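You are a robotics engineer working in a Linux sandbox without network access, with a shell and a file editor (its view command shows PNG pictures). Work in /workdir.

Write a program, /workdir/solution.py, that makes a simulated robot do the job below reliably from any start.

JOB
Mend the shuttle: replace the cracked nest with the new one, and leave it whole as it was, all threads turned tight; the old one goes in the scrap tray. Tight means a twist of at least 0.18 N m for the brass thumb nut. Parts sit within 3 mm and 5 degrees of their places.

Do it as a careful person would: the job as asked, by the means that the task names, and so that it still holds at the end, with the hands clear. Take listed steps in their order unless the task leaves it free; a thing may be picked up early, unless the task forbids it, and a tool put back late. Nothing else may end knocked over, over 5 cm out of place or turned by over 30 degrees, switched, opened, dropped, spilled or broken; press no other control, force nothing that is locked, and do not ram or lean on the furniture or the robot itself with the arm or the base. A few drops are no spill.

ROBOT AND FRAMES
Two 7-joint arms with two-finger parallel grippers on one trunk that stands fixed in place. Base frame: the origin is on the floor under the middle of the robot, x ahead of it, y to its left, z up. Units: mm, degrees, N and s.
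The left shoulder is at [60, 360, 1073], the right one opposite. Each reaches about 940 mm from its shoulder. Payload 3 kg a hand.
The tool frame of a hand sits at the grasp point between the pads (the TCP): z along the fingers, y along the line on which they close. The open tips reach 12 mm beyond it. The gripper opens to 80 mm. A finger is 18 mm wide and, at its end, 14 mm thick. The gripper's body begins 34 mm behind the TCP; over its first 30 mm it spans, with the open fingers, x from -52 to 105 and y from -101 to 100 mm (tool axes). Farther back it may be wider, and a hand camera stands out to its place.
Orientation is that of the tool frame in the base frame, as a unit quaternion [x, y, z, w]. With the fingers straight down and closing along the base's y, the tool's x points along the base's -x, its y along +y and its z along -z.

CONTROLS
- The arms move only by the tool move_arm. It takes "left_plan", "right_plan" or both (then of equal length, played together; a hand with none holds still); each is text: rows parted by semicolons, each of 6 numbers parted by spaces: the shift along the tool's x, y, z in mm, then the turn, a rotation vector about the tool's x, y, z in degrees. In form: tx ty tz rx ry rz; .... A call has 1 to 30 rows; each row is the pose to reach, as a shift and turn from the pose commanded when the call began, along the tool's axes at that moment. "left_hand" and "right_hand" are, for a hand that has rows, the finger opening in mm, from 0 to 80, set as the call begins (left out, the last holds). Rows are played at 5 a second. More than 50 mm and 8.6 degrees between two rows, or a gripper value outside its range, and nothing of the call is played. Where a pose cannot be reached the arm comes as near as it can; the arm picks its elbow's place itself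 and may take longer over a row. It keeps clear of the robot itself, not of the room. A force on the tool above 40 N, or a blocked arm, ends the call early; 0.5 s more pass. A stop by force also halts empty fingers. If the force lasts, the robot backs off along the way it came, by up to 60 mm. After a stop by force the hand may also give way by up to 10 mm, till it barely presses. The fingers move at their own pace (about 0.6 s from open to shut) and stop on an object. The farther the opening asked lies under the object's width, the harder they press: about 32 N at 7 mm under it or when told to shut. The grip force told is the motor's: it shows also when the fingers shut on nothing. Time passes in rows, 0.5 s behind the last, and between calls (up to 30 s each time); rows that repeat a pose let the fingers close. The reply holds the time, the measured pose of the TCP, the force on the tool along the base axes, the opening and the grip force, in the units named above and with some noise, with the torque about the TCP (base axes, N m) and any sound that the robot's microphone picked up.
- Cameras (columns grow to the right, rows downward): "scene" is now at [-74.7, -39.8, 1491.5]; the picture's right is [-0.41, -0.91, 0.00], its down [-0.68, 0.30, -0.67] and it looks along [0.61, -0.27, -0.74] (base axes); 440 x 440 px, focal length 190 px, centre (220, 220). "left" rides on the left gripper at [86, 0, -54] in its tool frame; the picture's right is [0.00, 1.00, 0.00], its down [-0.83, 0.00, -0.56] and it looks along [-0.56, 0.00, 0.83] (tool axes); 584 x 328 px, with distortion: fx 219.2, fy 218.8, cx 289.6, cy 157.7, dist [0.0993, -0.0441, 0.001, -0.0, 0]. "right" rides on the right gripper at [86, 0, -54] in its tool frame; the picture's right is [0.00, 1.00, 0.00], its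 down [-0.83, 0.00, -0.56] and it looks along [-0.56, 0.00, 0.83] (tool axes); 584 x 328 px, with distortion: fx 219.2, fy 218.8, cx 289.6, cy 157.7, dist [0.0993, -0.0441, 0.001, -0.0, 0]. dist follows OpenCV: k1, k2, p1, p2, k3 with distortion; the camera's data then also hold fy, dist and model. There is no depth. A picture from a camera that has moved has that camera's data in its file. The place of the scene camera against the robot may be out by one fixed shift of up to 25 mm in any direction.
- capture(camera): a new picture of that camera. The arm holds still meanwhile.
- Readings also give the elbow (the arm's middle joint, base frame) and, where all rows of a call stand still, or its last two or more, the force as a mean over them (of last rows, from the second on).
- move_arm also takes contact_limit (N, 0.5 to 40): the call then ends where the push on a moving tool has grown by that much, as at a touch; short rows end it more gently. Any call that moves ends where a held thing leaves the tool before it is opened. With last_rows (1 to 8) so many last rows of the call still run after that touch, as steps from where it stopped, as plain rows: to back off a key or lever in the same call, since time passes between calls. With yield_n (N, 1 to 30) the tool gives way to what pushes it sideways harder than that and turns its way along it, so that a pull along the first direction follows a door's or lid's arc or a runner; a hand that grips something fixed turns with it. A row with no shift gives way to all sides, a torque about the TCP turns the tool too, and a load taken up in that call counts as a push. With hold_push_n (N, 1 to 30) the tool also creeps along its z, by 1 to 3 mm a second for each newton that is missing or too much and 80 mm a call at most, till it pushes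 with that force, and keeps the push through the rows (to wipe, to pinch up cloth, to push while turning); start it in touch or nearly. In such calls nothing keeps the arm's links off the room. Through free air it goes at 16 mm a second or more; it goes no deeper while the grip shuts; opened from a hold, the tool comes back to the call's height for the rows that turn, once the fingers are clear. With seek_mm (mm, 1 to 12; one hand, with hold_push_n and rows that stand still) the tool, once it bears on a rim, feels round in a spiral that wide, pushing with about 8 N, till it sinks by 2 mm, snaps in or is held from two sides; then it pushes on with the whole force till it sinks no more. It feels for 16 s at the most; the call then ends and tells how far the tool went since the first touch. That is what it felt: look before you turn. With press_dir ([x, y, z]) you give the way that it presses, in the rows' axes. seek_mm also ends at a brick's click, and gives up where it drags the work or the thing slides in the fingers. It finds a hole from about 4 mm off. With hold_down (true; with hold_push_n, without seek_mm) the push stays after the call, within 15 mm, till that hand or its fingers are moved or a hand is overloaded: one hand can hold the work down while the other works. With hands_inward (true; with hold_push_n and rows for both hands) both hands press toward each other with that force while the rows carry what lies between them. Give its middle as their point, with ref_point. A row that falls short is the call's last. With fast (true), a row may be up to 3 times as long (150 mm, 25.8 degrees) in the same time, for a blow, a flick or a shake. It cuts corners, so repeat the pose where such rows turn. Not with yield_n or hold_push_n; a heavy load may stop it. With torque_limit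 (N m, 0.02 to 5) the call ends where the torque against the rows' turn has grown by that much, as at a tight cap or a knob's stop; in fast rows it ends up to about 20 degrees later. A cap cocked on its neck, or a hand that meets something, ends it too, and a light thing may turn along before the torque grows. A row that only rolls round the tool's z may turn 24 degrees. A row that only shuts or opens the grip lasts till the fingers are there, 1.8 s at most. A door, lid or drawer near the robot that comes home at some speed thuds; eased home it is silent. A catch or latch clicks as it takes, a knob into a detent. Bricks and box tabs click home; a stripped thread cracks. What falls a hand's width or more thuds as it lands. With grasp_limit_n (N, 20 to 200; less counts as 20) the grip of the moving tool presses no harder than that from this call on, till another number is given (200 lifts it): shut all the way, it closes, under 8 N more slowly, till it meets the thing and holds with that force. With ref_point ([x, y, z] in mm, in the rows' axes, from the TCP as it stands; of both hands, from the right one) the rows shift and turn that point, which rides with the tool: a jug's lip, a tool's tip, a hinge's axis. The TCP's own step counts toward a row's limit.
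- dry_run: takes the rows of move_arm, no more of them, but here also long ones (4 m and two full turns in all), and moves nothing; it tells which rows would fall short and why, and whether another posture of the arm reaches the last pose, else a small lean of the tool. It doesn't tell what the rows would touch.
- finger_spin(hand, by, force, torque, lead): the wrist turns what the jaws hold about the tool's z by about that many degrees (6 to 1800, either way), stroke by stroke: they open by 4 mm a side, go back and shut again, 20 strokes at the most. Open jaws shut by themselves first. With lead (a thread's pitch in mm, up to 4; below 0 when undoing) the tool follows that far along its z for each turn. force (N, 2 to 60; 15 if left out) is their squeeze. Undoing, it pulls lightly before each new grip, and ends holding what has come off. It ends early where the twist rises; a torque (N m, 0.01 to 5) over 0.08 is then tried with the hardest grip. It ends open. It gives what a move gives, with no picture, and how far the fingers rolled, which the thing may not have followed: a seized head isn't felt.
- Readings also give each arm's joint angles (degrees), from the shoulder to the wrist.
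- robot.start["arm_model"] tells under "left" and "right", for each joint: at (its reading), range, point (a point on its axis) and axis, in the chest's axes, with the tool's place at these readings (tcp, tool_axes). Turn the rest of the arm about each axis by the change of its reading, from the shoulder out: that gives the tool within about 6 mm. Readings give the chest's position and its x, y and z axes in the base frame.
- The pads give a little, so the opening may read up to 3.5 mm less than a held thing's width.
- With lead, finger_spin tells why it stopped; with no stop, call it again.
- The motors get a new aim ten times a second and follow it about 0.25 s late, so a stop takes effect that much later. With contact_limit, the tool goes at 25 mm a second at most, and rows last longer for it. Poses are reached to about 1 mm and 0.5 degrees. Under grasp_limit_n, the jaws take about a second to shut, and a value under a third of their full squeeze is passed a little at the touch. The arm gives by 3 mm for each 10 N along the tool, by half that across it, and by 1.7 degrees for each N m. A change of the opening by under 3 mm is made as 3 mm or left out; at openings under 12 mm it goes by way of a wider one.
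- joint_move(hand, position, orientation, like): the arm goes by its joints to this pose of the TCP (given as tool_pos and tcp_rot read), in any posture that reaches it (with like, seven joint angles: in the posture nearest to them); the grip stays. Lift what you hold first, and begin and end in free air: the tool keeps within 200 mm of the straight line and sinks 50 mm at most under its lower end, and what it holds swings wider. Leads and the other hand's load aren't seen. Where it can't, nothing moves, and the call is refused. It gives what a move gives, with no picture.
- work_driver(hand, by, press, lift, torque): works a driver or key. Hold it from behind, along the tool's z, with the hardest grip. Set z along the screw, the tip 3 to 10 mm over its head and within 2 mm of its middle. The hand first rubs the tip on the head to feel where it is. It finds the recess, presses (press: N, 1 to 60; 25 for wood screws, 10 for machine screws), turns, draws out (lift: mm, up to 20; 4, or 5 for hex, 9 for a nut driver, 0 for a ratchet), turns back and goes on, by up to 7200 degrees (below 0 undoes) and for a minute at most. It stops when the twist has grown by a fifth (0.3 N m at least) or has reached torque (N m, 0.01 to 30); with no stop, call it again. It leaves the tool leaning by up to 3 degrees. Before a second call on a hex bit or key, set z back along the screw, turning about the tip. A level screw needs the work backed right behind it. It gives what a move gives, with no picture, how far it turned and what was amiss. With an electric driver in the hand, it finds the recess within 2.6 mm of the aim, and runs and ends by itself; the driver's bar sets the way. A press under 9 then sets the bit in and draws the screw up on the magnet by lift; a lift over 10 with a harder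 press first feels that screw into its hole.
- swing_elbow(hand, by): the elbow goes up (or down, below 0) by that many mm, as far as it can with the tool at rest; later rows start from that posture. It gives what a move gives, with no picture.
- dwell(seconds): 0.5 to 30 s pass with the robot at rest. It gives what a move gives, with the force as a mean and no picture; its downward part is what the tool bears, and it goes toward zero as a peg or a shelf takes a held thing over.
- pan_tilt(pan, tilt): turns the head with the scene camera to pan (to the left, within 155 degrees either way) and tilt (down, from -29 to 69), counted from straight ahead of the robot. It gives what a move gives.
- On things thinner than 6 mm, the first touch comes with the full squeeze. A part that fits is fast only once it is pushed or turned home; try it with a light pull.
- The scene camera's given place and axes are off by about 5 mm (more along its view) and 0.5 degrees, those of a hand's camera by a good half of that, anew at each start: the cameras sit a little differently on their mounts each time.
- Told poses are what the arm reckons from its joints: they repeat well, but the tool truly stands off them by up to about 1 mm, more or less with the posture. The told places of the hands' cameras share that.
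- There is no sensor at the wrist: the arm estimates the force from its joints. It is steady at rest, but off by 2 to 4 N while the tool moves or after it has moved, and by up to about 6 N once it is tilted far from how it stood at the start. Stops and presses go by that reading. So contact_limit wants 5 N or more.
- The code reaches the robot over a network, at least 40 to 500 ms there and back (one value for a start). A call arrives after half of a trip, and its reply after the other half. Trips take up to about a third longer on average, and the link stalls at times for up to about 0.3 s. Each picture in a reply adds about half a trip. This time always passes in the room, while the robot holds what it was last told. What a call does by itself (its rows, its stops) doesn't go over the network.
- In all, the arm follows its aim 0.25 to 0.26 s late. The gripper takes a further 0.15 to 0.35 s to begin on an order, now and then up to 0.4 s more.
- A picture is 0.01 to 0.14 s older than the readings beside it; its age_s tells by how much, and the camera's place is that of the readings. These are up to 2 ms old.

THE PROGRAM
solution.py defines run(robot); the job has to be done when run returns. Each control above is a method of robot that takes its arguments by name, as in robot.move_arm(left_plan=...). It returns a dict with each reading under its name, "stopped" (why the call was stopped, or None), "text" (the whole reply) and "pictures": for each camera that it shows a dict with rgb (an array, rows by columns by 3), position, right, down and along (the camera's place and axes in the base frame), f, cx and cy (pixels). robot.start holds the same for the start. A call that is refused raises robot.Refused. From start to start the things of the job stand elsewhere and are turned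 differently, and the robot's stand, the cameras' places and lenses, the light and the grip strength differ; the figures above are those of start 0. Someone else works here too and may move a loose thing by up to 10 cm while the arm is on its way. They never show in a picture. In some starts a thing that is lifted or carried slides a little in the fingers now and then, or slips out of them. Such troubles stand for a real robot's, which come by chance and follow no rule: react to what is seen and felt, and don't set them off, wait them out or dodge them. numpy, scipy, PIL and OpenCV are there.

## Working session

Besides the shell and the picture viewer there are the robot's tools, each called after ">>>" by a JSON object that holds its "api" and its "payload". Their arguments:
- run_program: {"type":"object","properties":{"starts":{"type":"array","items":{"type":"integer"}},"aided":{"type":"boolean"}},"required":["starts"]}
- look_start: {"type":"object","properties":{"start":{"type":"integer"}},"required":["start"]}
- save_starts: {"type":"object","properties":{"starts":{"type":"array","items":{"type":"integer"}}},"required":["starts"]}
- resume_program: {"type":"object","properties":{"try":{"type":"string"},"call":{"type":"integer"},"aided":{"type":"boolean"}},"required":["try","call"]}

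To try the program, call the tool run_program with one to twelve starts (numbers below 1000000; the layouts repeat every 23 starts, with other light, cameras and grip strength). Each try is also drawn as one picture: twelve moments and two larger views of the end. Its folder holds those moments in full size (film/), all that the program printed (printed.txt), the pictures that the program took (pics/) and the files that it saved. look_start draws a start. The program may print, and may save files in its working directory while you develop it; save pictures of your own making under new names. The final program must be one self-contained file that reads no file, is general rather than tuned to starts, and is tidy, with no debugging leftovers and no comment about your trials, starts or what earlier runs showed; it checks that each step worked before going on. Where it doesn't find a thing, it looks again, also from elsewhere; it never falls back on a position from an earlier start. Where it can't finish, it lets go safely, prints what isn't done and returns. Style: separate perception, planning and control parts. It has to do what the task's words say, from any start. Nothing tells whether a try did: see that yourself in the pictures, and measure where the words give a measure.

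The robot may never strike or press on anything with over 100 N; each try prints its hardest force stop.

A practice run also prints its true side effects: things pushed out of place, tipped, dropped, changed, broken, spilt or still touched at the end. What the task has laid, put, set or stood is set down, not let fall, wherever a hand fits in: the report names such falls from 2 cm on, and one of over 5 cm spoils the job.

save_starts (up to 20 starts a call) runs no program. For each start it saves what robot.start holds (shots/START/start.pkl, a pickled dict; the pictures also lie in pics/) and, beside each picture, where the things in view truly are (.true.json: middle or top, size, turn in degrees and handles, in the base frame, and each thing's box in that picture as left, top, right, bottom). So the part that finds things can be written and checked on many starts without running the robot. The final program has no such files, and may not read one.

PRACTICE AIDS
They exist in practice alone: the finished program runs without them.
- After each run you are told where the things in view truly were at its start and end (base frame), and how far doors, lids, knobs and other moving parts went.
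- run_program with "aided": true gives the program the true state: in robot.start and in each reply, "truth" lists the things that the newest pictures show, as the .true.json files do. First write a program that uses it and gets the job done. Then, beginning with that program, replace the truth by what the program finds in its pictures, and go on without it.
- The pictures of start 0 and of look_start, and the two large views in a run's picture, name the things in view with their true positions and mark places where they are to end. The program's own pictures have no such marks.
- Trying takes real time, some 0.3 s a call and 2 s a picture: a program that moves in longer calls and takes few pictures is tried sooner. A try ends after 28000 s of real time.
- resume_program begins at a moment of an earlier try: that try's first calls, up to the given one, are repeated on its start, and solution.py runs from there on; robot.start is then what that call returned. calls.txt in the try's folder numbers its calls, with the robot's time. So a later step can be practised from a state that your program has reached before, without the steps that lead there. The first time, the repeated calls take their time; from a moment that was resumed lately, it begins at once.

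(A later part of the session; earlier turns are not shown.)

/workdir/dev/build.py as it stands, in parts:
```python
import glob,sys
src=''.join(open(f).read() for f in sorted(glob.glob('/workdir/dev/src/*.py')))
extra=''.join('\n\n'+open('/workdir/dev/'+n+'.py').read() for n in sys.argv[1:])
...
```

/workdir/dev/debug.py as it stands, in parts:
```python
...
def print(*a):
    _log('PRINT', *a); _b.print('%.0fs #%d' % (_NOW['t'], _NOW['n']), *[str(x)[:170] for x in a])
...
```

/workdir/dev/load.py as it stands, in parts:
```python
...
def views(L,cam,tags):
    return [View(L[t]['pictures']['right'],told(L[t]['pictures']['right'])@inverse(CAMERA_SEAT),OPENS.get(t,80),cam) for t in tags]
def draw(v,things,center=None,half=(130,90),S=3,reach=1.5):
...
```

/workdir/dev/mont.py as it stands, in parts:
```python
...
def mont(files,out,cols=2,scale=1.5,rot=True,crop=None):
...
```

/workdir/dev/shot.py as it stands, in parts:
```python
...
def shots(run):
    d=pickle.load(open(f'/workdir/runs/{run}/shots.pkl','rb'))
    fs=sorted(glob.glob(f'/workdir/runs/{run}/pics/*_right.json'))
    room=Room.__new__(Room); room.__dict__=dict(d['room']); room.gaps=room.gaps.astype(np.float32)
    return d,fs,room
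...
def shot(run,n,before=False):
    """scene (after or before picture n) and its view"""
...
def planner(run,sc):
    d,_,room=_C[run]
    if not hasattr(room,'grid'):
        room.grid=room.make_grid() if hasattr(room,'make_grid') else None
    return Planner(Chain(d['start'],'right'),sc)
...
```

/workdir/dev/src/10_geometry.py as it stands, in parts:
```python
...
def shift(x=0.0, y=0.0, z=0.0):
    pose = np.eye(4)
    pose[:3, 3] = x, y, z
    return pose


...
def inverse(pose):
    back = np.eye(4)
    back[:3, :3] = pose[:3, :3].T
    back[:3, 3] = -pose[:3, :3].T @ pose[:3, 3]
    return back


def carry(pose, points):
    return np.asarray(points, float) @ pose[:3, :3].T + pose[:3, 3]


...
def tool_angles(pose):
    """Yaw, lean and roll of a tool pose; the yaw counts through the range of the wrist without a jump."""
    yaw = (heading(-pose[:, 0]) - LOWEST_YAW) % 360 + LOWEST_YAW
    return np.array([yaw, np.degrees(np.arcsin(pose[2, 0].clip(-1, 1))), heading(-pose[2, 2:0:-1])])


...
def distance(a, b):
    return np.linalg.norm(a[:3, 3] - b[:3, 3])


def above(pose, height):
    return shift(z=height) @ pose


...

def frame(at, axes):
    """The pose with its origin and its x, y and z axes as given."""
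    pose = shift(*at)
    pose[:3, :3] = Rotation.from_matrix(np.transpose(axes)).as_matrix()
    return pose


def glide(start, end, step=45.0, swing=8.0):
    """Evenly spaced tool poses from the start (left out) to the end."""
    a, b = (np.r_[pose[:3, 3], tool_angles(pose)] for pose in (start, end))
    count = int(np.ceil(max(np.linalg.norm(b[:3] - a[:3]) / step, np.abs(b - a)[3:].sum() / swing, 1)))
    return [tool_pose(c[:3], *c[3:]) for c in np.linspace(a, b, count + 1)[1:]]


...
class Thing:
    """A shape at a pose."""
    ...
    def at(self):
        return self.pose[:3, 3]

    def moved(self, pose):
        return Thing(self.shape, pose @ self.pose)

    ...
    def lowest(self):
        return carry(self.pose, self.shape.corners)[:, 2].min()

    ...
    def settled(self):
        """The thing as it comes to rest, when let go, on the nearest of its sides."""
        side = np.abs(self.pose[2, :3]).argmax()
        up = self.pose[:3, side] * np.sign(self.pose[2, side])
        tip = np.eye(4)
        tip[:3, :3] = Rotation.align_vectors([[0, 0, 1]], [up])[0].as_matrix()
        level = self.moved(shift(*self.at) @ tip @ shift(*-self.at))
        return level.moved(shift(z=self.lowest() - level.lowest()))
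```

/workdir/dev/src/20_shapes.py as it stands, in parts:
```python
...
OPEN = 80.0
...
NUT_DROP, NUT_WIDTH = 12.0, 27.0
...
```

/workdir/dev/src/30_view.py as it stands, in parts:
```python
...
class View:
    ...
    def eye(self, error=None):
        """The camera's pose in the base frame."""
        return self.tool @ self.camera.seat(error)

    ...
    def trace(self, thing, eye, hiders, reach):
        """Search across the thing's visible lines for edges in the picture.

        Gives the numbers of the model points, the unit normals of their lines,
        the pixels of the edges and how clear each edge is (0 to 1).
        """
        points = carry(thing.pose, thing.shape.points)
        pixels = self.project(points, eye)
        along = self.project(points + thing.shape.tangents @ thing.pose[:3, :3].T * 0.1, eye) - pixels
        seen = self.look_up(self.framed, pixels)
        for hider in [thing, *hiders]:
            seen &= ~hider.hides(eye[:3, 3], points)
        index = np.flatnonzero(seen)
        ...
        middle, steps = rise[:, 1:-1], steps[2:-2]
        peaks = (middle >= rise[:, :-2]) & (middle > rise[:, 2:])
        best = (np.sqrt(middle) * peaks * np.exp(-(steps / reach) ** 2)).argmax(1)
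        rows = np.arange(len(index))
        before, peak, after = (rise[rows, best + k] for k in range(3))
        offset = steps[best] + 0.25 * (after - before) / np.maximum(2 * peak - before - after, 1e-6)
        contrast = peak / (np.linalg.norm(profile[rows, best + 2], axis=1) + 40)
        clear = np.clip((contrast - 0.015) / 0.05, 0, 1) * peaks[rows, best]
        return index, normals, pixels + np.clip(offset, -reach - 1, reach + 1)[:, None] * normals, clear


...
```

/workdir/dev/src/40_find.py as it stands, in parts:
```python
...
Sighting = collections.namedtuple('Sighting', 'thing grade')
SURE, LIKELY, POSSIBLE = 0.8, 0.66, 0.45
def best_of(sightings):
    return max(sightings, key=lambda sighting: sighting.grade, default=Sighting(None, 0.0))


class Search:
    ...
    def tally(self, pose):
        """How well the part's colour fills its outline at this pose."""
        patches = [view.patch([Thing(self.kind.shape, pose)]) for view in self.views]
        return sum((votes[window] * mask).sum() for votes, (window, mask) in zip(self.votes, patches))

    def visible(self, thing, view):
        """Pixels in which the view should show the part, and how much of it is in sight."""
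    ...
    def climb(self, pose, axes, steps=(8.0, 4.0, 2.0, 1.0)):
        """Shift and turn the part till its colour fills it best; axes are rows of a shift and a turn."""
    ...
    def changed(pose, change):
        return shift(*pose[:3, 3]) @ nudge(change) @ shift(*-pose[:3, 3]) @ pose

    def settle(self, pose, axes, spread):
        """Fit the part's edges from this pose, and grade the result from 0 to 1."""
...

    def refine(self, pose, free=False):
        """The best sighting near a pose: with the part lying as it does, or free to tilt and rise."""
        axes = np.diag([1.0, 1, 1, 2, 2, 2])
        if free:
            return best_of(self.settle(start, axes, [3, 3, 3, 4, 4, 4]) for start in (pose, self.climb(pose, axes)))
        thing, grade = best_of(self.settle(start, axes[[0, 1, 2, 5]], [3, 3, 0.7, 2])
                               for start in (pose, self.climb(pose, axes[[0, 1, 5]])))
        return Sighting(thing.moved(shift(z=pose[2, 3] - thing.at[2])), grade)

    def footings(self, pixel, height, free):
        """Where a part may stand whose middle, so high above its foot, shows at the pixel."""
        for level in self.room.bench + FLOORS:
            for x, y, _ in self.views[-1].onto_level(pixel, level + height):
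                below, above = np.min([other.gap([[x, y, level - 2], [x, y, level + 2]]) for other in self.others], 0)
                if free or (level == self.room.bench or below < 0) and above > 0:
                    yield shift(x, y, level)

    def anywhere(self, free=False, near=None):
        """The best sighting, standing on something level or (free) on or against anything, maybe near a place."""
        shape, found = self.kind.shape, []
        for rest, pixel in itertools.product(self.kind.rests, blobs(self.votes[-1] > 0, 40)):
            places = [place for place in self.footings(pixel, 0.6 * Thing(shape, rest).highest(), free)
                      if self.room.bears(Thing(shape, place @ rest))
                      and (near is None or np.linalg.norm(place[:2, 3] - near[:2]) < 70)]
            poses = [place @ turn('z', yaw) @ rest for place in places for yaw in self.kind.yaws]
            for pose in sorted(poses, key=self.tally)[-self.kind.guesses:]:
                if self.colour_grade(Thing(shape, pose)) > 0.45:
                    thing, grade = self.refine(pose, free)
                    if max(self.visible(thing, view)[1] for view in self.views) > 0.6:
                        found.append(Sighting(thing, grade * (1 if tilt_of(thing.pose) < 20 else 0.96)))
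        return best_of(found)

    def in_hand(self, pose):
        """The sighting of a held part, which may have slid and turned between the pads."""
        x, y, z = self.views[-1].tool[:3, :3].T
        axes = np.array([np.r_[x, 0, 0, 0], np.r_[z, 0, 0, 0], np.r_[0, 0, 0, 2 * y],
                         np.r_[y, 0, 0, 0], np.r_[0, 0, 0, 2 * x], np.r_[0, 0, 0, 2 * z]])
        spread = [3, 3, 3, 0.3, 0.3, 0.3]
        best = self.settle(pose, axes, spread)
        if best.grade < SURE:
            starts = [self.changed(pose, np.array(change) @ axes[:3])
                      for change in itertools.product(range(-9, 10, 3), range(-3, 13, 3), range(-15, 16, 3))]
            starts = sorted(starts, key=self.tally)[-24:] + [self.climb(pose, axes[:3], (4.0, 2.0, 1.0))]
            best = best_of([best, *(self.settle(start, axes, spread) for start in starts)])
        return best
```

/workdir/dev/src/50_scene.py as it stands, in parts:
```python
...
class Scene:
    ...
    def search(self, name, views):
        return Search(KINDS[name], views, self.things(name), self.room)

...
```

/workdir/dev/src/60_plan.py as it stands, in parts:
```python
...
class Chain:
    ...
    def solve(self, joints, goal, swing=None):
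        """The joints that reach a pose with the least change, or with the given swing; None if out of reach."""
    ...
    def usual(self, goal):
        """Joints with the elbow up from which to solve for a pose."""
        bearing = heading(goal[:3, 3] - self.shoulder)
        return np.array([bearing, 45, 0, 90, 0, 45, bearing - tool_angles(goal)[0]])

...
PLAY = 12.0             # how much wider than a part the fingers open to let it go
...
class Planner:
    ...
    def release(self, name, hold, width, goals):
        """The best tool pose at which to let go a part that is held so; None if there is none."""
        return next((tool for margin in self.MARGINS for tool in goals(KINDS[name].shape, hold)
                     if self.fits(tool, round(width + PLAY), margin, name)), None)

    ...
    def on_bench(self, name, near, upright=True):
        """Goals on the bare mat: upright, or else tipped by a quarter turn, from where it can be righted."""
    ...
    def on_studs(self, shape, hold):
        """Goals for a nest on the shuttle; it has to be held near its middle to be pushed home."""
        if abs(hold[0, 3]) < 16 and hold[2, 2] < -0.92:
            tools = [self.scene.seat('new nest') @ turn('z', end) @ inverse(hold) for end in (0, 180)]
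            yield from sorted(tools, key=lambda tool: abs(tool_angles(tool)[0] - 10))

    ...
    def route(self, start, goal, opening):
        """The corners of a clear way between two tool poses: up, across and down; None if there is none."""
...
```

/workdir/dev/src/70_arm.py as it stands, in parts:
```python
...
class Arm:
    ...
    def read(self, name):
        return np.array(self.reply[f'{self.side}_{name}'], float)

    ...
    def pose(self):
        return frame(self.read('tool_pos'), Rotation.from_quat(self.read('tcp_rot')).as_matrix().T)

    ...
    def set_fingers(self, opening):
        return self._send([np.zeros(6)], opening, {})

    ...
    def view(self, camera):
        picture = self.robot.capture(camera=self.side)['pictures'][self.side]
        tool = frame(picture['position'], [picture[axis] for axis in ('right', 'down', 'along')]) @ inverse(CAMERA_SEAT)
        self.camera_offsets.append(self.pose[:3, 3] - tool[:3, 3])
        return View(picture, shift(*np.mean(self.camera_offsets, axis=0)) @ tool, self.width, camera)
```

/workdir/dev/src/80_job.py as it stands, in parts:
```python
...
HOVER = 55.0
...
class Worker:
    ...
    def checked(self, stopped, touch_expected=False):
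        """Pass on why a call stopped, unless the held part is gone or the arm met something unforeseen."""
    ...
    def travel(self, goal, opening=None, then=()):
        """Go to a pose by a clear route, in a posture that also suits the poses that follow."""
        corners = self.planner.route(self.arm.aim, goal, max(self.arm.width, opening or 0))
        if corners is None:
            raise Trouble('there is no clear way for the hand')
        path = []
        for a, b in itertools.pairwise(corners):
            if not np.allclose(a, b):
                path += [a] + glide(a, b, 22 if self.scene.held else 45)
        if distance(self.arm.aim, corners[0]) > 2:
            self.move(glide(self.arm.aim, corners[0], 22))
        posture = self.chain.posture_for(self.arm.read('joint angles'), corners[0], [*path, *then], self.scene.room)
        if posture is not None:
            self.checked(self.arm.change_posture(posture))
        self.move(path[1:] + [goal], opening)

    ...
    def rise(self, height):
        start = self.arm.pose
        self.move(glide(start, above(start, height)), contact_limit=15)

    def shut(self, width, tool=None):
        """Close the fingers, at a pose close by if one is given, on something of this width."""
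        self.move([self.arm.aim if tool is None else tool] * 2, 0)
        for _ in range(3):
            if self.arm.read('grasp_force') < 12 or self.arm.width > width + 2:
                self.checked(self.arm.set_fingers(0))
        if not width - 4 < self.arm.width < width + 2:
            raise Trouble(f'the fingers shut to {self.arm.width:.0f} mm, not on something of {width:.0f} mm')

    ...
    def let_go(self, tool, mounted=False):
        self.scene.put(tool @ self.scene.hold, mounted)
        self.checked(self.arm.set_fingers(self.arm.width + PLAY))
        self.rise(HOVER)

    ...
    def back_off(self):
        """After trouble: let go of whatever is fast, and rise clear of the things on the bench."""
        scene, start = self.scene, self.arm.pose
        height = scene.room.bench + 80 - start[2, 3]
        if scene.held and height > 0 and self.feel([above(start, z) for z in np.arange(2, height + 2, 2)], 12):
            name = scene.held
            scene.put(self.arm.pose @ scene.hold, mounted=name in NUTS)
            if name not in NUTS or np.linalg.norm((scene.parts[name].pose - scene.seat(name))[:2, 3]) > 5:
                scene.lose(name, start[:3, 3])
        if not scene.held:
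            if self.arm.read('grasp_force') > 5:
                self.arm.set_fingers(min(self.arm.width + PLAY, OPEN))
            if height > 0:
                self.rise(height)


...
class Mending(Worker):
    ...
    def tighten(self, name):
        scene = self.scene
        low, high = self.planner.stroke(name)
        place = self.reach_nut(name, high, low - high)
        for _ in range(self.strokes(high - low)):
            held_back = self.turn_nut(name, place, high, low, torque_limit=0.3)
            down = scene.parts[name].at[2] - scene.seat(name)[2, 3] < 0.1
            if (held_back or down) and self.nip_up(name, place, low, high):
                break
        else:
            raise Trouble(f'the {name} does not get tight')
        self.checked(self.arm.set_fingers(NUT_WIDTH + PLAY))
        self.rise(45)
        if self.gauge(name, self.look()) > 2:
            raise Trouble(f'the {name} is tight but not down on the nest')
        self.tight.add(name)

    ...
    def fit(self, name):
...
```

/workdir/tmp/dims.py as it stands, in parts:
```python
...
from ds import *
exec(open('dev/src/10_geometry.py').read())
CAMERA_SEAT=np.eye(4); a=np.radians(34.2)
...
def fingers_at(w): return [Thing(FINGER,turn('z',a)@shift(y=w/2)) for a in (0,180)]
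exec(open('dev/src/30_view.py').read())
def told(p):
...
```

```bash
cd /workdir && python - <<'EOF'
exec(open('/workdir/dev/shot.py').read())
ims=[]
for run,n in (('022_start9',227),('022_start9',233),('022_start17',260)):
  for b in (True,False):
    sc,v=shot(run,n,b); th=[sc.parts['old nest'],sc.parts['tray']]
    ims.append(draw(v,th,sc.parts['tray'].at,(70,40),5)); print(n,b,th[0].at,th[1].at)
mont(ims,'tmp/m0.png',cols=2,scale=.9,rot=False)
EOF
```

```text
227 True [714.33 -23.49 736.03] [701.79 -33.25 720.23]
227 False [733.9   21.71 736.03] [701.79 -33.25 720.23]
233 True [733.9   21.71 736.03] [701.79 -33.25 720.23]
233 False [734.2   22.01 736.03] [701.79 -33.25 720.23]
260 True [682.13 -37.01 736.09] [680.38 -34.32 720.29]
260 False [701.51  10.79 736.09] [680.11 -34.82 720.29]
```

View /workdir/tmp/m0.png

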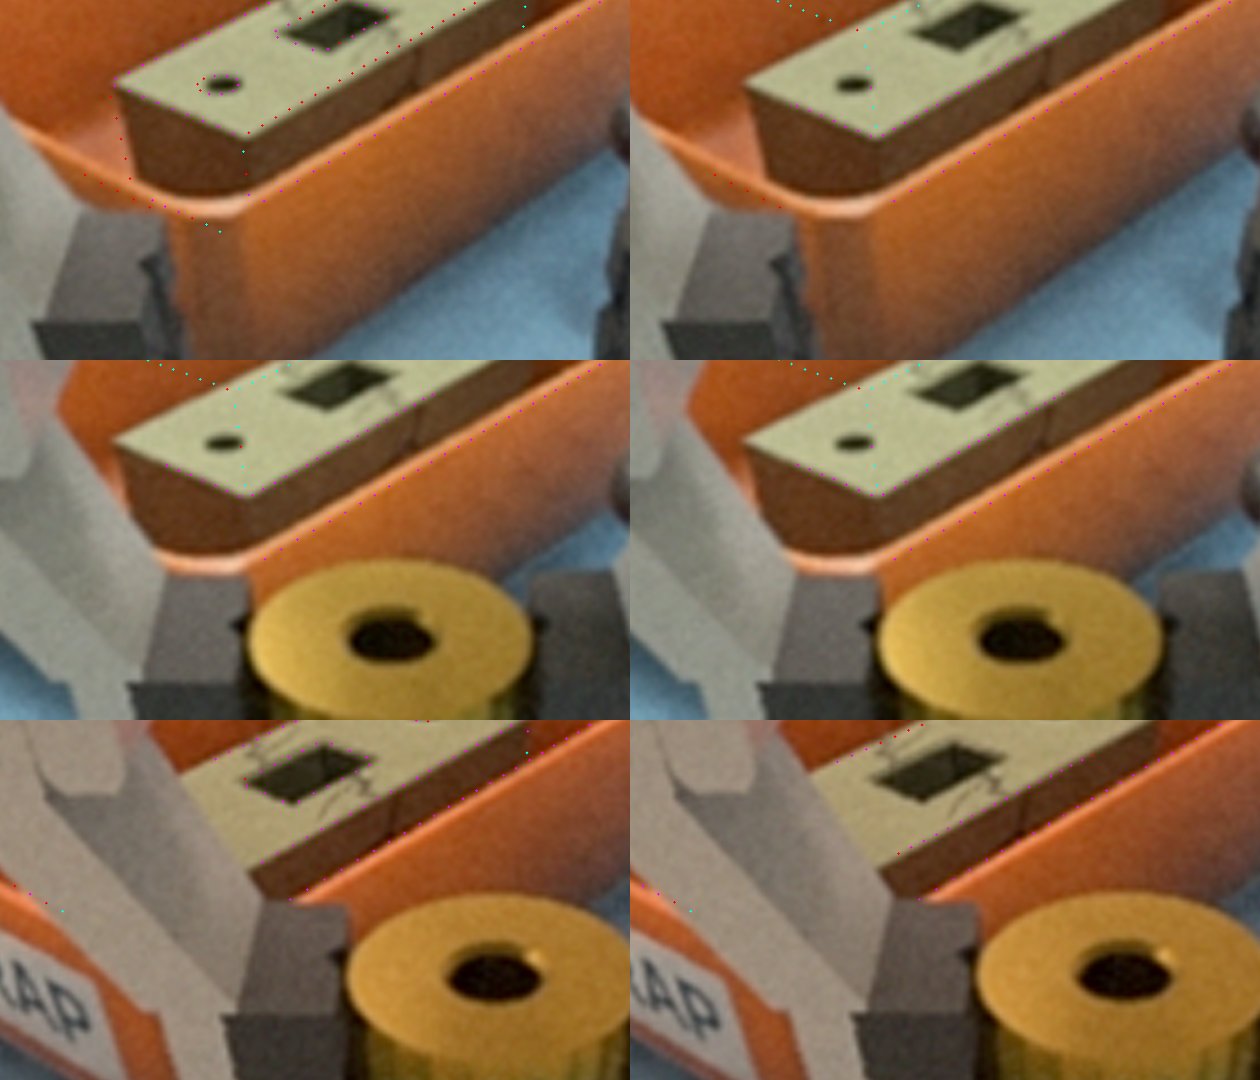

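```bash
cd /workdir && python - <<'EOF'
def sub(p,old,new,cnt=1):
    p='dev/src/'+p; s=open(p).read(); assert s.count(old)>=1,(p,old); open(p,'w').write(s.replace(old,new))
sub('30_view.py','''        Gives the numbers of the model points, the unit normals of their lines,
        the pixels of the edges and how clear each edge is (0 to 1).''','''        Gives the numbers of the model points, the normals of their lines (shorter where
        they are very near), the pixels of the edges and how clear each edge is (0 to 1).''')
sub('30_view.py','''        return index, normals, pixels + np.clip(offset, -reach - 1, reach + 1)[:, None] * normals, clear
''','''        edges = pixels + np.clip(offset, -reach - 1, reach + 1)[:, None] * normals
        return index, normals * np.minimum(carry(inverse(eye), points[index])[:, 2:] / 80, 1), edges, clear
''')
sub('10_geometry.py','''def frame(at, axes):''','''def squared(pose, direction):
    """The pose turned in place so that the nearest of its axes lies along a direction."""
    along = direction @ pose[:3, :3]
    nearest = np.abs(along).argmax()
    tip = Rotation.align_vectors([direction], [pose[:3, nearest] * np.sign(along[nearest])])[0]
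    return frame(pose[:3, 3], tip.apply(pose[:3, :3].T))


def frame(at, axes):''')
s=open('dev/src/10_geometry.py').read()
a=s.index("        side = np.abs(self.pose[2, :3]).argmax()")
s=s[:a]+'''        level = Thing(self.shape, squared(self.pose, np.array([0.0, 0.0, 1.0])))
        return level.moved(shift(z=self.lowest() - level.lowest()))
'''
open('dev/src/10_geometry.py','w').write(s)
s=open('dev/src/40_find.py').read()
a=s.index("    def refine(self, pose, free=False):"); b=s.index("    def footings(")
s=s[:a]+'''    def in_sight(self, thing):
        return max(self.visible(thing, view)[1] for view in self.views)

    def refine(self, pose, free=False):
        """The best sighting near a pose: with the part lying as it does, or free to tilt and rise."""
        axes = np.diag([1.0, 1, 1, 2, 2, 2])
        fitted, spread = (axes, [3, 3, 3, 4, 4, 4]) if free else (axes[[0, 1, 2, 5]], [3, 3, 0.7, 2])
        starts = [pose]
        climbed = self.climb(pose, axes if free else axes[[0, 1, 5]])
        if distance(climbed, pose) < 6 or self.in_sight(Thing(self.kind.shape, climbed)) > 0.6:
            starts.append(climbed)
        thing, grade = best_of(self.settle(start, fitted, spread) for start in starts)
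        return Sighting(thing and thing.moved(shift(z=0 if free else pose[2, 3] - thing.at[2])), grade)

'''+s[b:]
s=s.replace("if max(self.visible(thing, view)[1] for view in self.views) > 0.6:","if self.in_sight(thing) > 0.6:").replace("thing and thing.moved","thing.moved")
a=s.index("        spread = [3, 3, 3, 0.3, 0.3, 0.3]")
s=s[:a]+'''        square = shift(*y * ((tool[:3, 3] - pose[:3, 3]) @ y)) @ squared(pose, y)
        slid = [self.changed(square, np.array(change) @ axes[:3])
                for change in itertools.product(range(-9, 10, 3), range(-3, 13, 3), range(-15, 16, 3))]
        starts = [pose, square, self.climb(square, axes[:3], (4.0, 2.0, 1.0)), *sorted(slid, key=self.tally)[-16:]]
        fits = [self.settle(start, axes, [3, 3, 3, 0.3, 0.3, 0.3]) for start in starts]
        return max(fits, key=lambda fit: fit.grade * max(self.tally(fit.thing.pose), 1) * (1.04 if fit is fits[0] else 1))
'''
s=s.replace("        x, y, z = self.views[-1].tool[:3, :3].T\n","        tool = self.views[-1].tool\n        x, y, z = tool[:3, :3].T\n")
open('dev/src/40_find.py','w').write(s)
sub('60_plan.py','''it has to be held near its middle to be pushed home."""
        if abs(hold[0, 3]) < 16 and hold[2, 2] < -0.92:''','''it has to be held squarely and near its middle to be pushed home."""
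        if abs(hold[0, 3]) < 16 and hold[2, 2] < -0.92 and abs(hold[1, 0]) < 0.025:''')
sub('80_job.py','''        corners = self.planner.route(''','''        self.loosen()
        corners = self.planner.route(''')
sub('80_job.py','''    def shut(self, width, tool=None):''','''    def loosen(self):
        """Open the fingers a little if they press on something that is not to be carried."""
        if not self.scene.held and self.arm.read('grasp_force') > 5:
            self.checked(self.arm.set_fingers(min(self.arm.width + PLAY, OPEN)))

    def shut(self, width, tool=None):''')
sub('80_job.py','''        if not scene.held:
            if self.arm.read('grasp_force') > 5:
                self.arm.set_fingers(min(self.arm.width + PLAY, OPEN))
            if height > 0:
                self.rise(height)
''','''        self.loosen()
        if not scene.held and height > 0:
            self.rise(height)
''')
sub('80_job.py','''        self.checked(self.arm.set_fingers(NUT_WIDTH + PLAY))
        self.rise(45)''','''        self.loosen()
        self.rise(45)''')
sub('80_job.py','''        self.checked(self.arm.set_fingers(self.arm.width + PLAY))
        self.rise(HOVER)''','''        self.loosen()
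        self.rise(HOVER)''')
s=open('dev/shot.py').read()
s=s.replace("room.grid=room.make_grid() if hasattr(room,'make_grid') else None","room.grid=room.origin + room.CELL * np.moveaxis(np.indices((115, 160, 56)), 0, -1)")
open('dev/shot.py','w').write(s)
EOF
cat > tmp/t20.py <<'EOF'
exec(open('/workdir/dev/shot.py').read())
for run in sys.argv[1:]:
    d,_,_=shots(run); prev=None
    for s in d['shots']:
        if s['held']:
            sc,v=shot(run,s['n'])
            if prev is None or prev[0]!=s['held']: prev=(s['held'],s['hold'])
            t0=time.time(); th,g=sc.search(sc.held,[v]).in_hand(v.tool@prev[1]); h=inverse(v.tool)@th.pose
            print(run[4:],s['n'],s['held'][:7],'g %.2f'%g,h[:3,3].round(1),(h[:3,2]*57.3).round(1),'skew %.1f'%(h[1,0]*57.3),'was',s['hold'][:3,3].round(1),'%.1fs'%(time.time()-t0))
            if g>LIKELY: prev=(s['held'],h)
        else: prev=None
EOF
python tmp/t20.py 022_start17 022_start9 | awk 'NR%1==0' | cut -c1-130
```

```text
start17 53 first n g 0.93 [ 0.5 -0.2  3.7] [ -0.6   0.2 -57.3] skew 0.0 was [ 0.5 -0.1  3.7] 0.3s
start17 56 first n g 0.94 [ 0.3 -0.1  3.8] [ -0.3   0.2 -57.3] skew 0.0 was [ 0.3 -0.1  3.8] 0.4s
start17 102 second  g 0.94 [ 0.1 -0.1  3.2] [ -0.3   0.1 -57.3] skew -0.0 was [ 0.1 -0.1  3.2] 0.3s
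start17 104 second  g 0.92 [-0.  -0.1  3.4] [  0.2   0.1 -57.3] skew -0.0 was [-0.  -0.1  3.4] 0.3s
start17 117 old nes g 0.91 [-0.3 -0.1  6. ] [  0.5  -0.2 -57.3] skew 0.0 was [-0.3 -0.1  6. ] 0.3s
start17 120 old nes g 0.94 [-0.1 -0.1  6. ] [  0.4  -0.3 -57.3] skew -0.1 was [-0.1 -0.1  6. ] 0.3s
start17 134 new nes g 0.75 [-10.1   0.1   9.5] [-19.7  -0.1 -53.8] skew 1.4 was [-10.1   0.1   9.5] 0.2s
start17 137 new nes g 0.92 [-2.7 -0.1 21.2] [-33.2   0.6 -46.7] skew 0.2 was [-3.   0.  21.5] 0.3s
start17 141 new nes g 0.94 [ 5.1 -0.1 35.9] [-46.8   0.8 -33. ] skew 0.2 was [-3.8  0.1 21.8] 0.2s
start17 148 new nes g 0.94 [ 5.1 -0.  35.9] [-46.9   0.8 -33. ] skew 0.2 was [-6.7  0.1 23.7] 0.2s
start17 155 new nes g 0.94 [ 5.3 -0.  35.7] [-46.9   0.8 -33. ] skew 0.3 was [-6.6  0.2 23.6] 0.3s
start17 161 new nes g 0.95 [ 5.2 -0.  35.7] [-46.8   0.7 -33. ] skew 0.3 was [-6.6  0.2 23.6] 0.2s
start17 167 new nes g 0.96 [ 5.2  0.  35.8] [-46.8   0.6 -33. ] skew 0.2 was [-6.8  0.2 23.8] 0.2s
start17 173 new nes g 0.96 [ 5.1  0.1 35.9] [-46.8   0.5 -33. ] skew 0.3 was [-6.7  0.3 23.8] 0.3s
start17 187 new nes g 0.91 [ 0.1 -0.1  2.9] [  0.2   0.  -57.3] skew -0.1 was [ 0.1 -0.1  2.8] 0.3s
start17 189 new nes g 0.87 [-0.  -0.   2.9] [  0.2   0.  -57.3] skew -0.0 was [-0. -0.  3.] 0.3s
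start17 202 first n g 0.92 [ 0.  -0.1  2.8] [ -0.1   0.  -57.3] skew 0.0 was [ 0.  -0.1  2.8] 0.3s
start17 204 first n g 0.95 [ 0.1 -0.1  2.8] [ -0.6   0.1 -57.3] skew -0.0 was [ 0.1 -0.1  2.8] 0.3s
start17 260 second  g 0.91 [-0.1 -0.1  2.4] [  0.4   0.1 -57.3] skew 0.0 was [-0.1 -0.1  2.4] 0.3s
start17 262 second  g 0.93 [ 0.1 -0.1  2.2] [  0.1   0.1 -57.3] skew -0.0 was [ 0.1 -0.1  2.2] 0.3s
start17 284 old nes g 0.93 [-0.7 -0.1  6.2] [  0.3  -0.  -57.3] skew -0.1 was [-0.6 -0.1  6.2] 0.3s
start17 287 old nes g 0.94 [-0.7 -0.1  6.2] [  0.4   0.  -57.3] skew -0.1 was [-0.7 -0.1  6.2] 0.3s
start17 289 old nes g 0.92 [-0.7 -0.1  6.3] [  0.3   0.1 -57.3] skew -0.1 was [-0.7 -0.1  6.3] 0.3s
start17 291 old nes g 0.93 [-0.6 -0.1  6.2] [  0.3  -0.1 -57.3] skew -0.1 was [-0.6 -0.1  6.2] 0.3s
start9 53 first n g 0.92 [-0.5 -0.1  4.3] [  0.1   0.  -57.3] skew -0.0 was [-0.5 -0.   4.3] 0.4s
start9 55 first n g 0.94 [-0.7 -0.1  4.5] [ -0.2   0.  -57.3] skew -0.0 was [-0.7 -0.1  4.5] 0.4s
start9 98 second  g 0.90 [ 0.8 -0.1  4.7] [  0.7   0.  -57.3] skew -0.0 was [ 0.9 -0.1  4.8] 0.4s
start9 100 second  g 0.88 [ 0.8 -0.1  4.8] [  0.4   0.  -57.3] skew -0.0 was [ 0.8 -0.1  4.8] 0.5s
start9 113 old nes g 0.90 [0.4 0.  5.7] [  0.8  -0.1 -57.3] skew 0.1 was [0.4 0.  5.7] 0.6s
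start9 116 old nes g 0.92 [0.7 0.  5.6] [  0.6  -0.1 -57.3] skew 0.1 was [0.7 0.  5.6] 0.3s
start9 131 new nes g 0.93 [-7.  -0.5  3.6] [  0.3  -0.2 -57.3] skew -4.6 was [-6.8 -0.4  3.4] 0.3s
start9 134 new nes g 0.86 [-7.  -0.6  3.6] [  0.1   0.1 -57.3] skew -4.6 was [-7.1 -0.5  3.6] 0.3s
start9 144 new nes g 0.89 [-7.2 -0.1  4.3] [ -6.9   0.1 -56.9] skew -0.1 was [-7.1 -0.5  3.6] 0.3s
start9 157 new nes g 0.89 [-0.2 -0.1  3.2] [  0.6   0.2 -57.3] skew 0.2 was [-0.2 -0.1  3.2] 0.3s
start9 159 new nes g 0.87 [-0.2 -0.   3.1] [  0.5   0.3 -57.3] skew 0.3 was [-0.2 -0.   3.2] 0.3s
start9 175 first n g 0.89 [ 0.8 -0.1  2.9] [  0.1  -0.1 -57.3] skew 0.0 was [ 0.8 -0.1  2.9] 0.3s
start9 177 first n g 0.88 [ 0.9 -0.1  2.9] [  0.1  -0.1 -57.3] skew 0.0 was [ 0.9 -0.1  2.9] 0.3s
start9 233 second  g 0.89 [-0.8 -0.   2.4] [  0.3  -0.2 -57.3] skew 0.0 was [-0.8 -0.   2.4] 0.3s
start9 235 second  g 0.91 [-0.6 -0.1  2.4] [  0.3  -0.1 -57.3] skew 0.0 was [-0.6 -0.1  2.3] 0.3s
start9 255 old nes g 0.91 [-0.2  0.  12.6] [  0.5  -0.1 -57.3] skew -0.1 was [-0.2  0.  12.6] 0.3s
start9 257 old nes g 0.94 [-0.2  0.  12.6] [  0.5   0.  -57.3] skew 0.0 was [-0.2  0.  12.6] 0.3s
```

```bash
cd /workdir && python - <<'EOF'
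s=open('dev/src/40_find.py').read()
a=s.index("        return max(fits, key=lambda fit: fit.grade * max(self.tally")
s=s[:a]+'''        return max(fits, key=lambda fit: self.evidence(fit) * (1.1 if fit is fits[0] else 1))

    def evidence(self, sighting):
        """A good fit of many edges counts for more than a better one of a few."""
        edges = sum(len(view.trace(sighting.thing, view.eye(), view.cover, 1)[0]) for view in self.views)
        return (sighting.grade - POSSIBLE) * edges
'''
open('dev/src/40_find.py','w').write(s)
EOF
python tmp/t20.py 022_start17 022_start4 022_start15 022_start5 022_start10| awk '{print}' | grep -v "g 0.9.*-57.3\] skew -\?0.[0-3]" | cut -c1-130
cat > tmp/t21.py <<'EOF'
exec(open('/workdir/dev/shot.py').read())
run='022_start4'
d,_,_=shots(run); n=d['shots'][-1]['n']; sc,v=shot(run,n); P=planner(run,sc)
goals=P.on_bench('new nest',v.tool); tool=P.release('new nest',sc.hold,40,goals); print(v.tool[:3,3],tool_angles(v.tool),tool[:3,3],tool_angles(tool))
for t in glide(above(v.tool,18),above(tool,70),45,12):
    j=P.chain.solve(P.chain.usual(t),t,0.0); print(t[:3,3],tool_angles(t),j)
print(P.route(v.tool,above(tool,48),40))
EOF
python tmp/t21.py
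```

```text
start17 134 new nes g 0.75 [-10.1   0.1   9.5] [-19.7  -0.1 -53.8] skew 1.4 was [-10.1   0.1   9.5] 0.3s
start17 137 new nes g 0.92 [-2.7 -0.1 21.2] [-33.2   0.6 -46.7] skew 0.2 was [-3.   0.  21.5] 0.3s
start17 141 new nes g 0.88 [-4.1 -0.1 22. ] [-33.    0.5 -46.8] skew 0.4 was [-3.8  0.1 21.8] 0.3s
start17 148 new nes g 0.90 [-6.7 -0.1 23.6] [-33.   -0.1 -46.8] skew 0.5 was [-6.7  0.1 23.7] 0.3s
start17 155 new nes g 0.92 [-6.7 -0.1 23.7] [-33.   -0.1 -46.9] skew 0.4 was [-6.6  0.2 23.6] 0.3s
start17 161 new nes g 0.93 [-6.7 -0.1 23.7] [-33.   -0.2 -46.9] skew 0.5 was [-6.6  0.2 23.6] 0.3s
start17 167 new nes g 0.92 [-6.8 -0.1 23.8] [-33.   -0.1 -46.9] skew 0.6 was [-6.8  0.2 23.8] 0.3s
start17 173 new nes g 0.95 [-6.7 -0.1 23.8] [-33.   -0.1 -46.8] skew 0.6 was [-6.7  0.3 23.8] 0.3s
start17 189 new nes g 0.87 [-0.  -0.   2.9] [  0.2   0.  -57.3] skew -0.0 was [-0. -0.  3.] 0.3s
start4 52 first n g 0.89 [ 0.5 -0.1  3.1] [  0.2   0.1 -57.3] skew 0.0 was [ 0.4 -0.1  3.2] 0.3s
start4 137 new nes g 0.89 [-0.6  0.  18.9] [ 36.7  -0.  -44. ] skew -0.2 was [-0.5  0.  18.9] 0.3s
start15 133 new nes g 0.75 [-8.5 -0.2  9. ] [-19.6  -0.4 -53.8] skew -1.1 was [-8.8 -0.1  9.1] 0.3s
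start15 136 new nes g 0.79 [-8.5 -0.3  9. ] [-19.7  -0.4 -53.8] skew -1.1 was [-8.5 -0.3  9. ] 0.3s
start5 98 second  g 0.89 [-0.  -0.1  3.2] [  1.1  -0.1 -57.3] skew -0.0 was [-0.  -0.1  3.2] 0.3s
start5 130 new nes g 0.89 [-0.2 -0.   2.9] [ -0.    0.  -57.3] skew 0.2 was [-0.2 -0.   2.9] 0.3s
start5 146 first n g 0.88 [-0.6 -0.1  2.5] [ -0.1   0.1 -57.3] skew -0.0 was [-0.6 -0.   2.4] 0.3s
start10 116 old nes g 0.91 [-10.1  -0.1  10.9] [ -9.5   0.1 -56.5] skew -0.0 was [-10.1  -0.1  10.9] 0.3s
start10 119 old nes g 0.92 [-10.   -0.1  11. ] [ -9.5   0.1 -56.5] skew -0.1 was [-10.   -0.1  10.9] 0.3s
[ 859.32 -230.08  802.08] [-114.1    40.14    0.48] [ 769.92 -440.14  747.09] [60.   39.85  0.02]
[ 853.36 -244.08  819.88] [-102.5    40.12    0.45] [ 1.6  64.4   0.   59.07 48.46 56.9  76.18]
[ 847.4  -258.09  819.68] [-90.89  40.1    0.42] [-0.75 70.42  0.   47.18 43.43 69.56 71.53]
[ 841.44 -272.09  819.48] [-79.28  40.08   0.39] None
[ 835.48 -286.09  819.28] [-67.68  40.06   0.36] None
[ 829.52 -300.1   819.08] [-56.07  40.04   0.33] None
[ 823.56 -314.1   818.88] [-44.46  40.03   0.3 ] None
[ 817.6  -328.11  818.68] [-32.86  40.01   0.27] None
[ 811.64 -342.11  818.49] [-21.25  39.99   0.24] None
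[ 805.68 -356.12  818.29] [-9.64 39.97  0.21] None
[ 799.72 -370.12  818.09] [ 1.97 39.95  0.17] None
[ 793.76 -384.12  817.89] [13.57 39.93  0.14] None
[ 787.8  -398.13  817.69] [25.18 39.91  0.11] None
[ 781.84 -412.13  817.49] [36.79 39.89  0.08] None
[ 775.88 -426.14  817.29] [48.39 39.87  0.05] None
[ 769.92 -440.14  817.09] [60.   39.85  0.02] [  2.31  65.68   0.    53.35 -32.91  85.8  -47.82]
None
```

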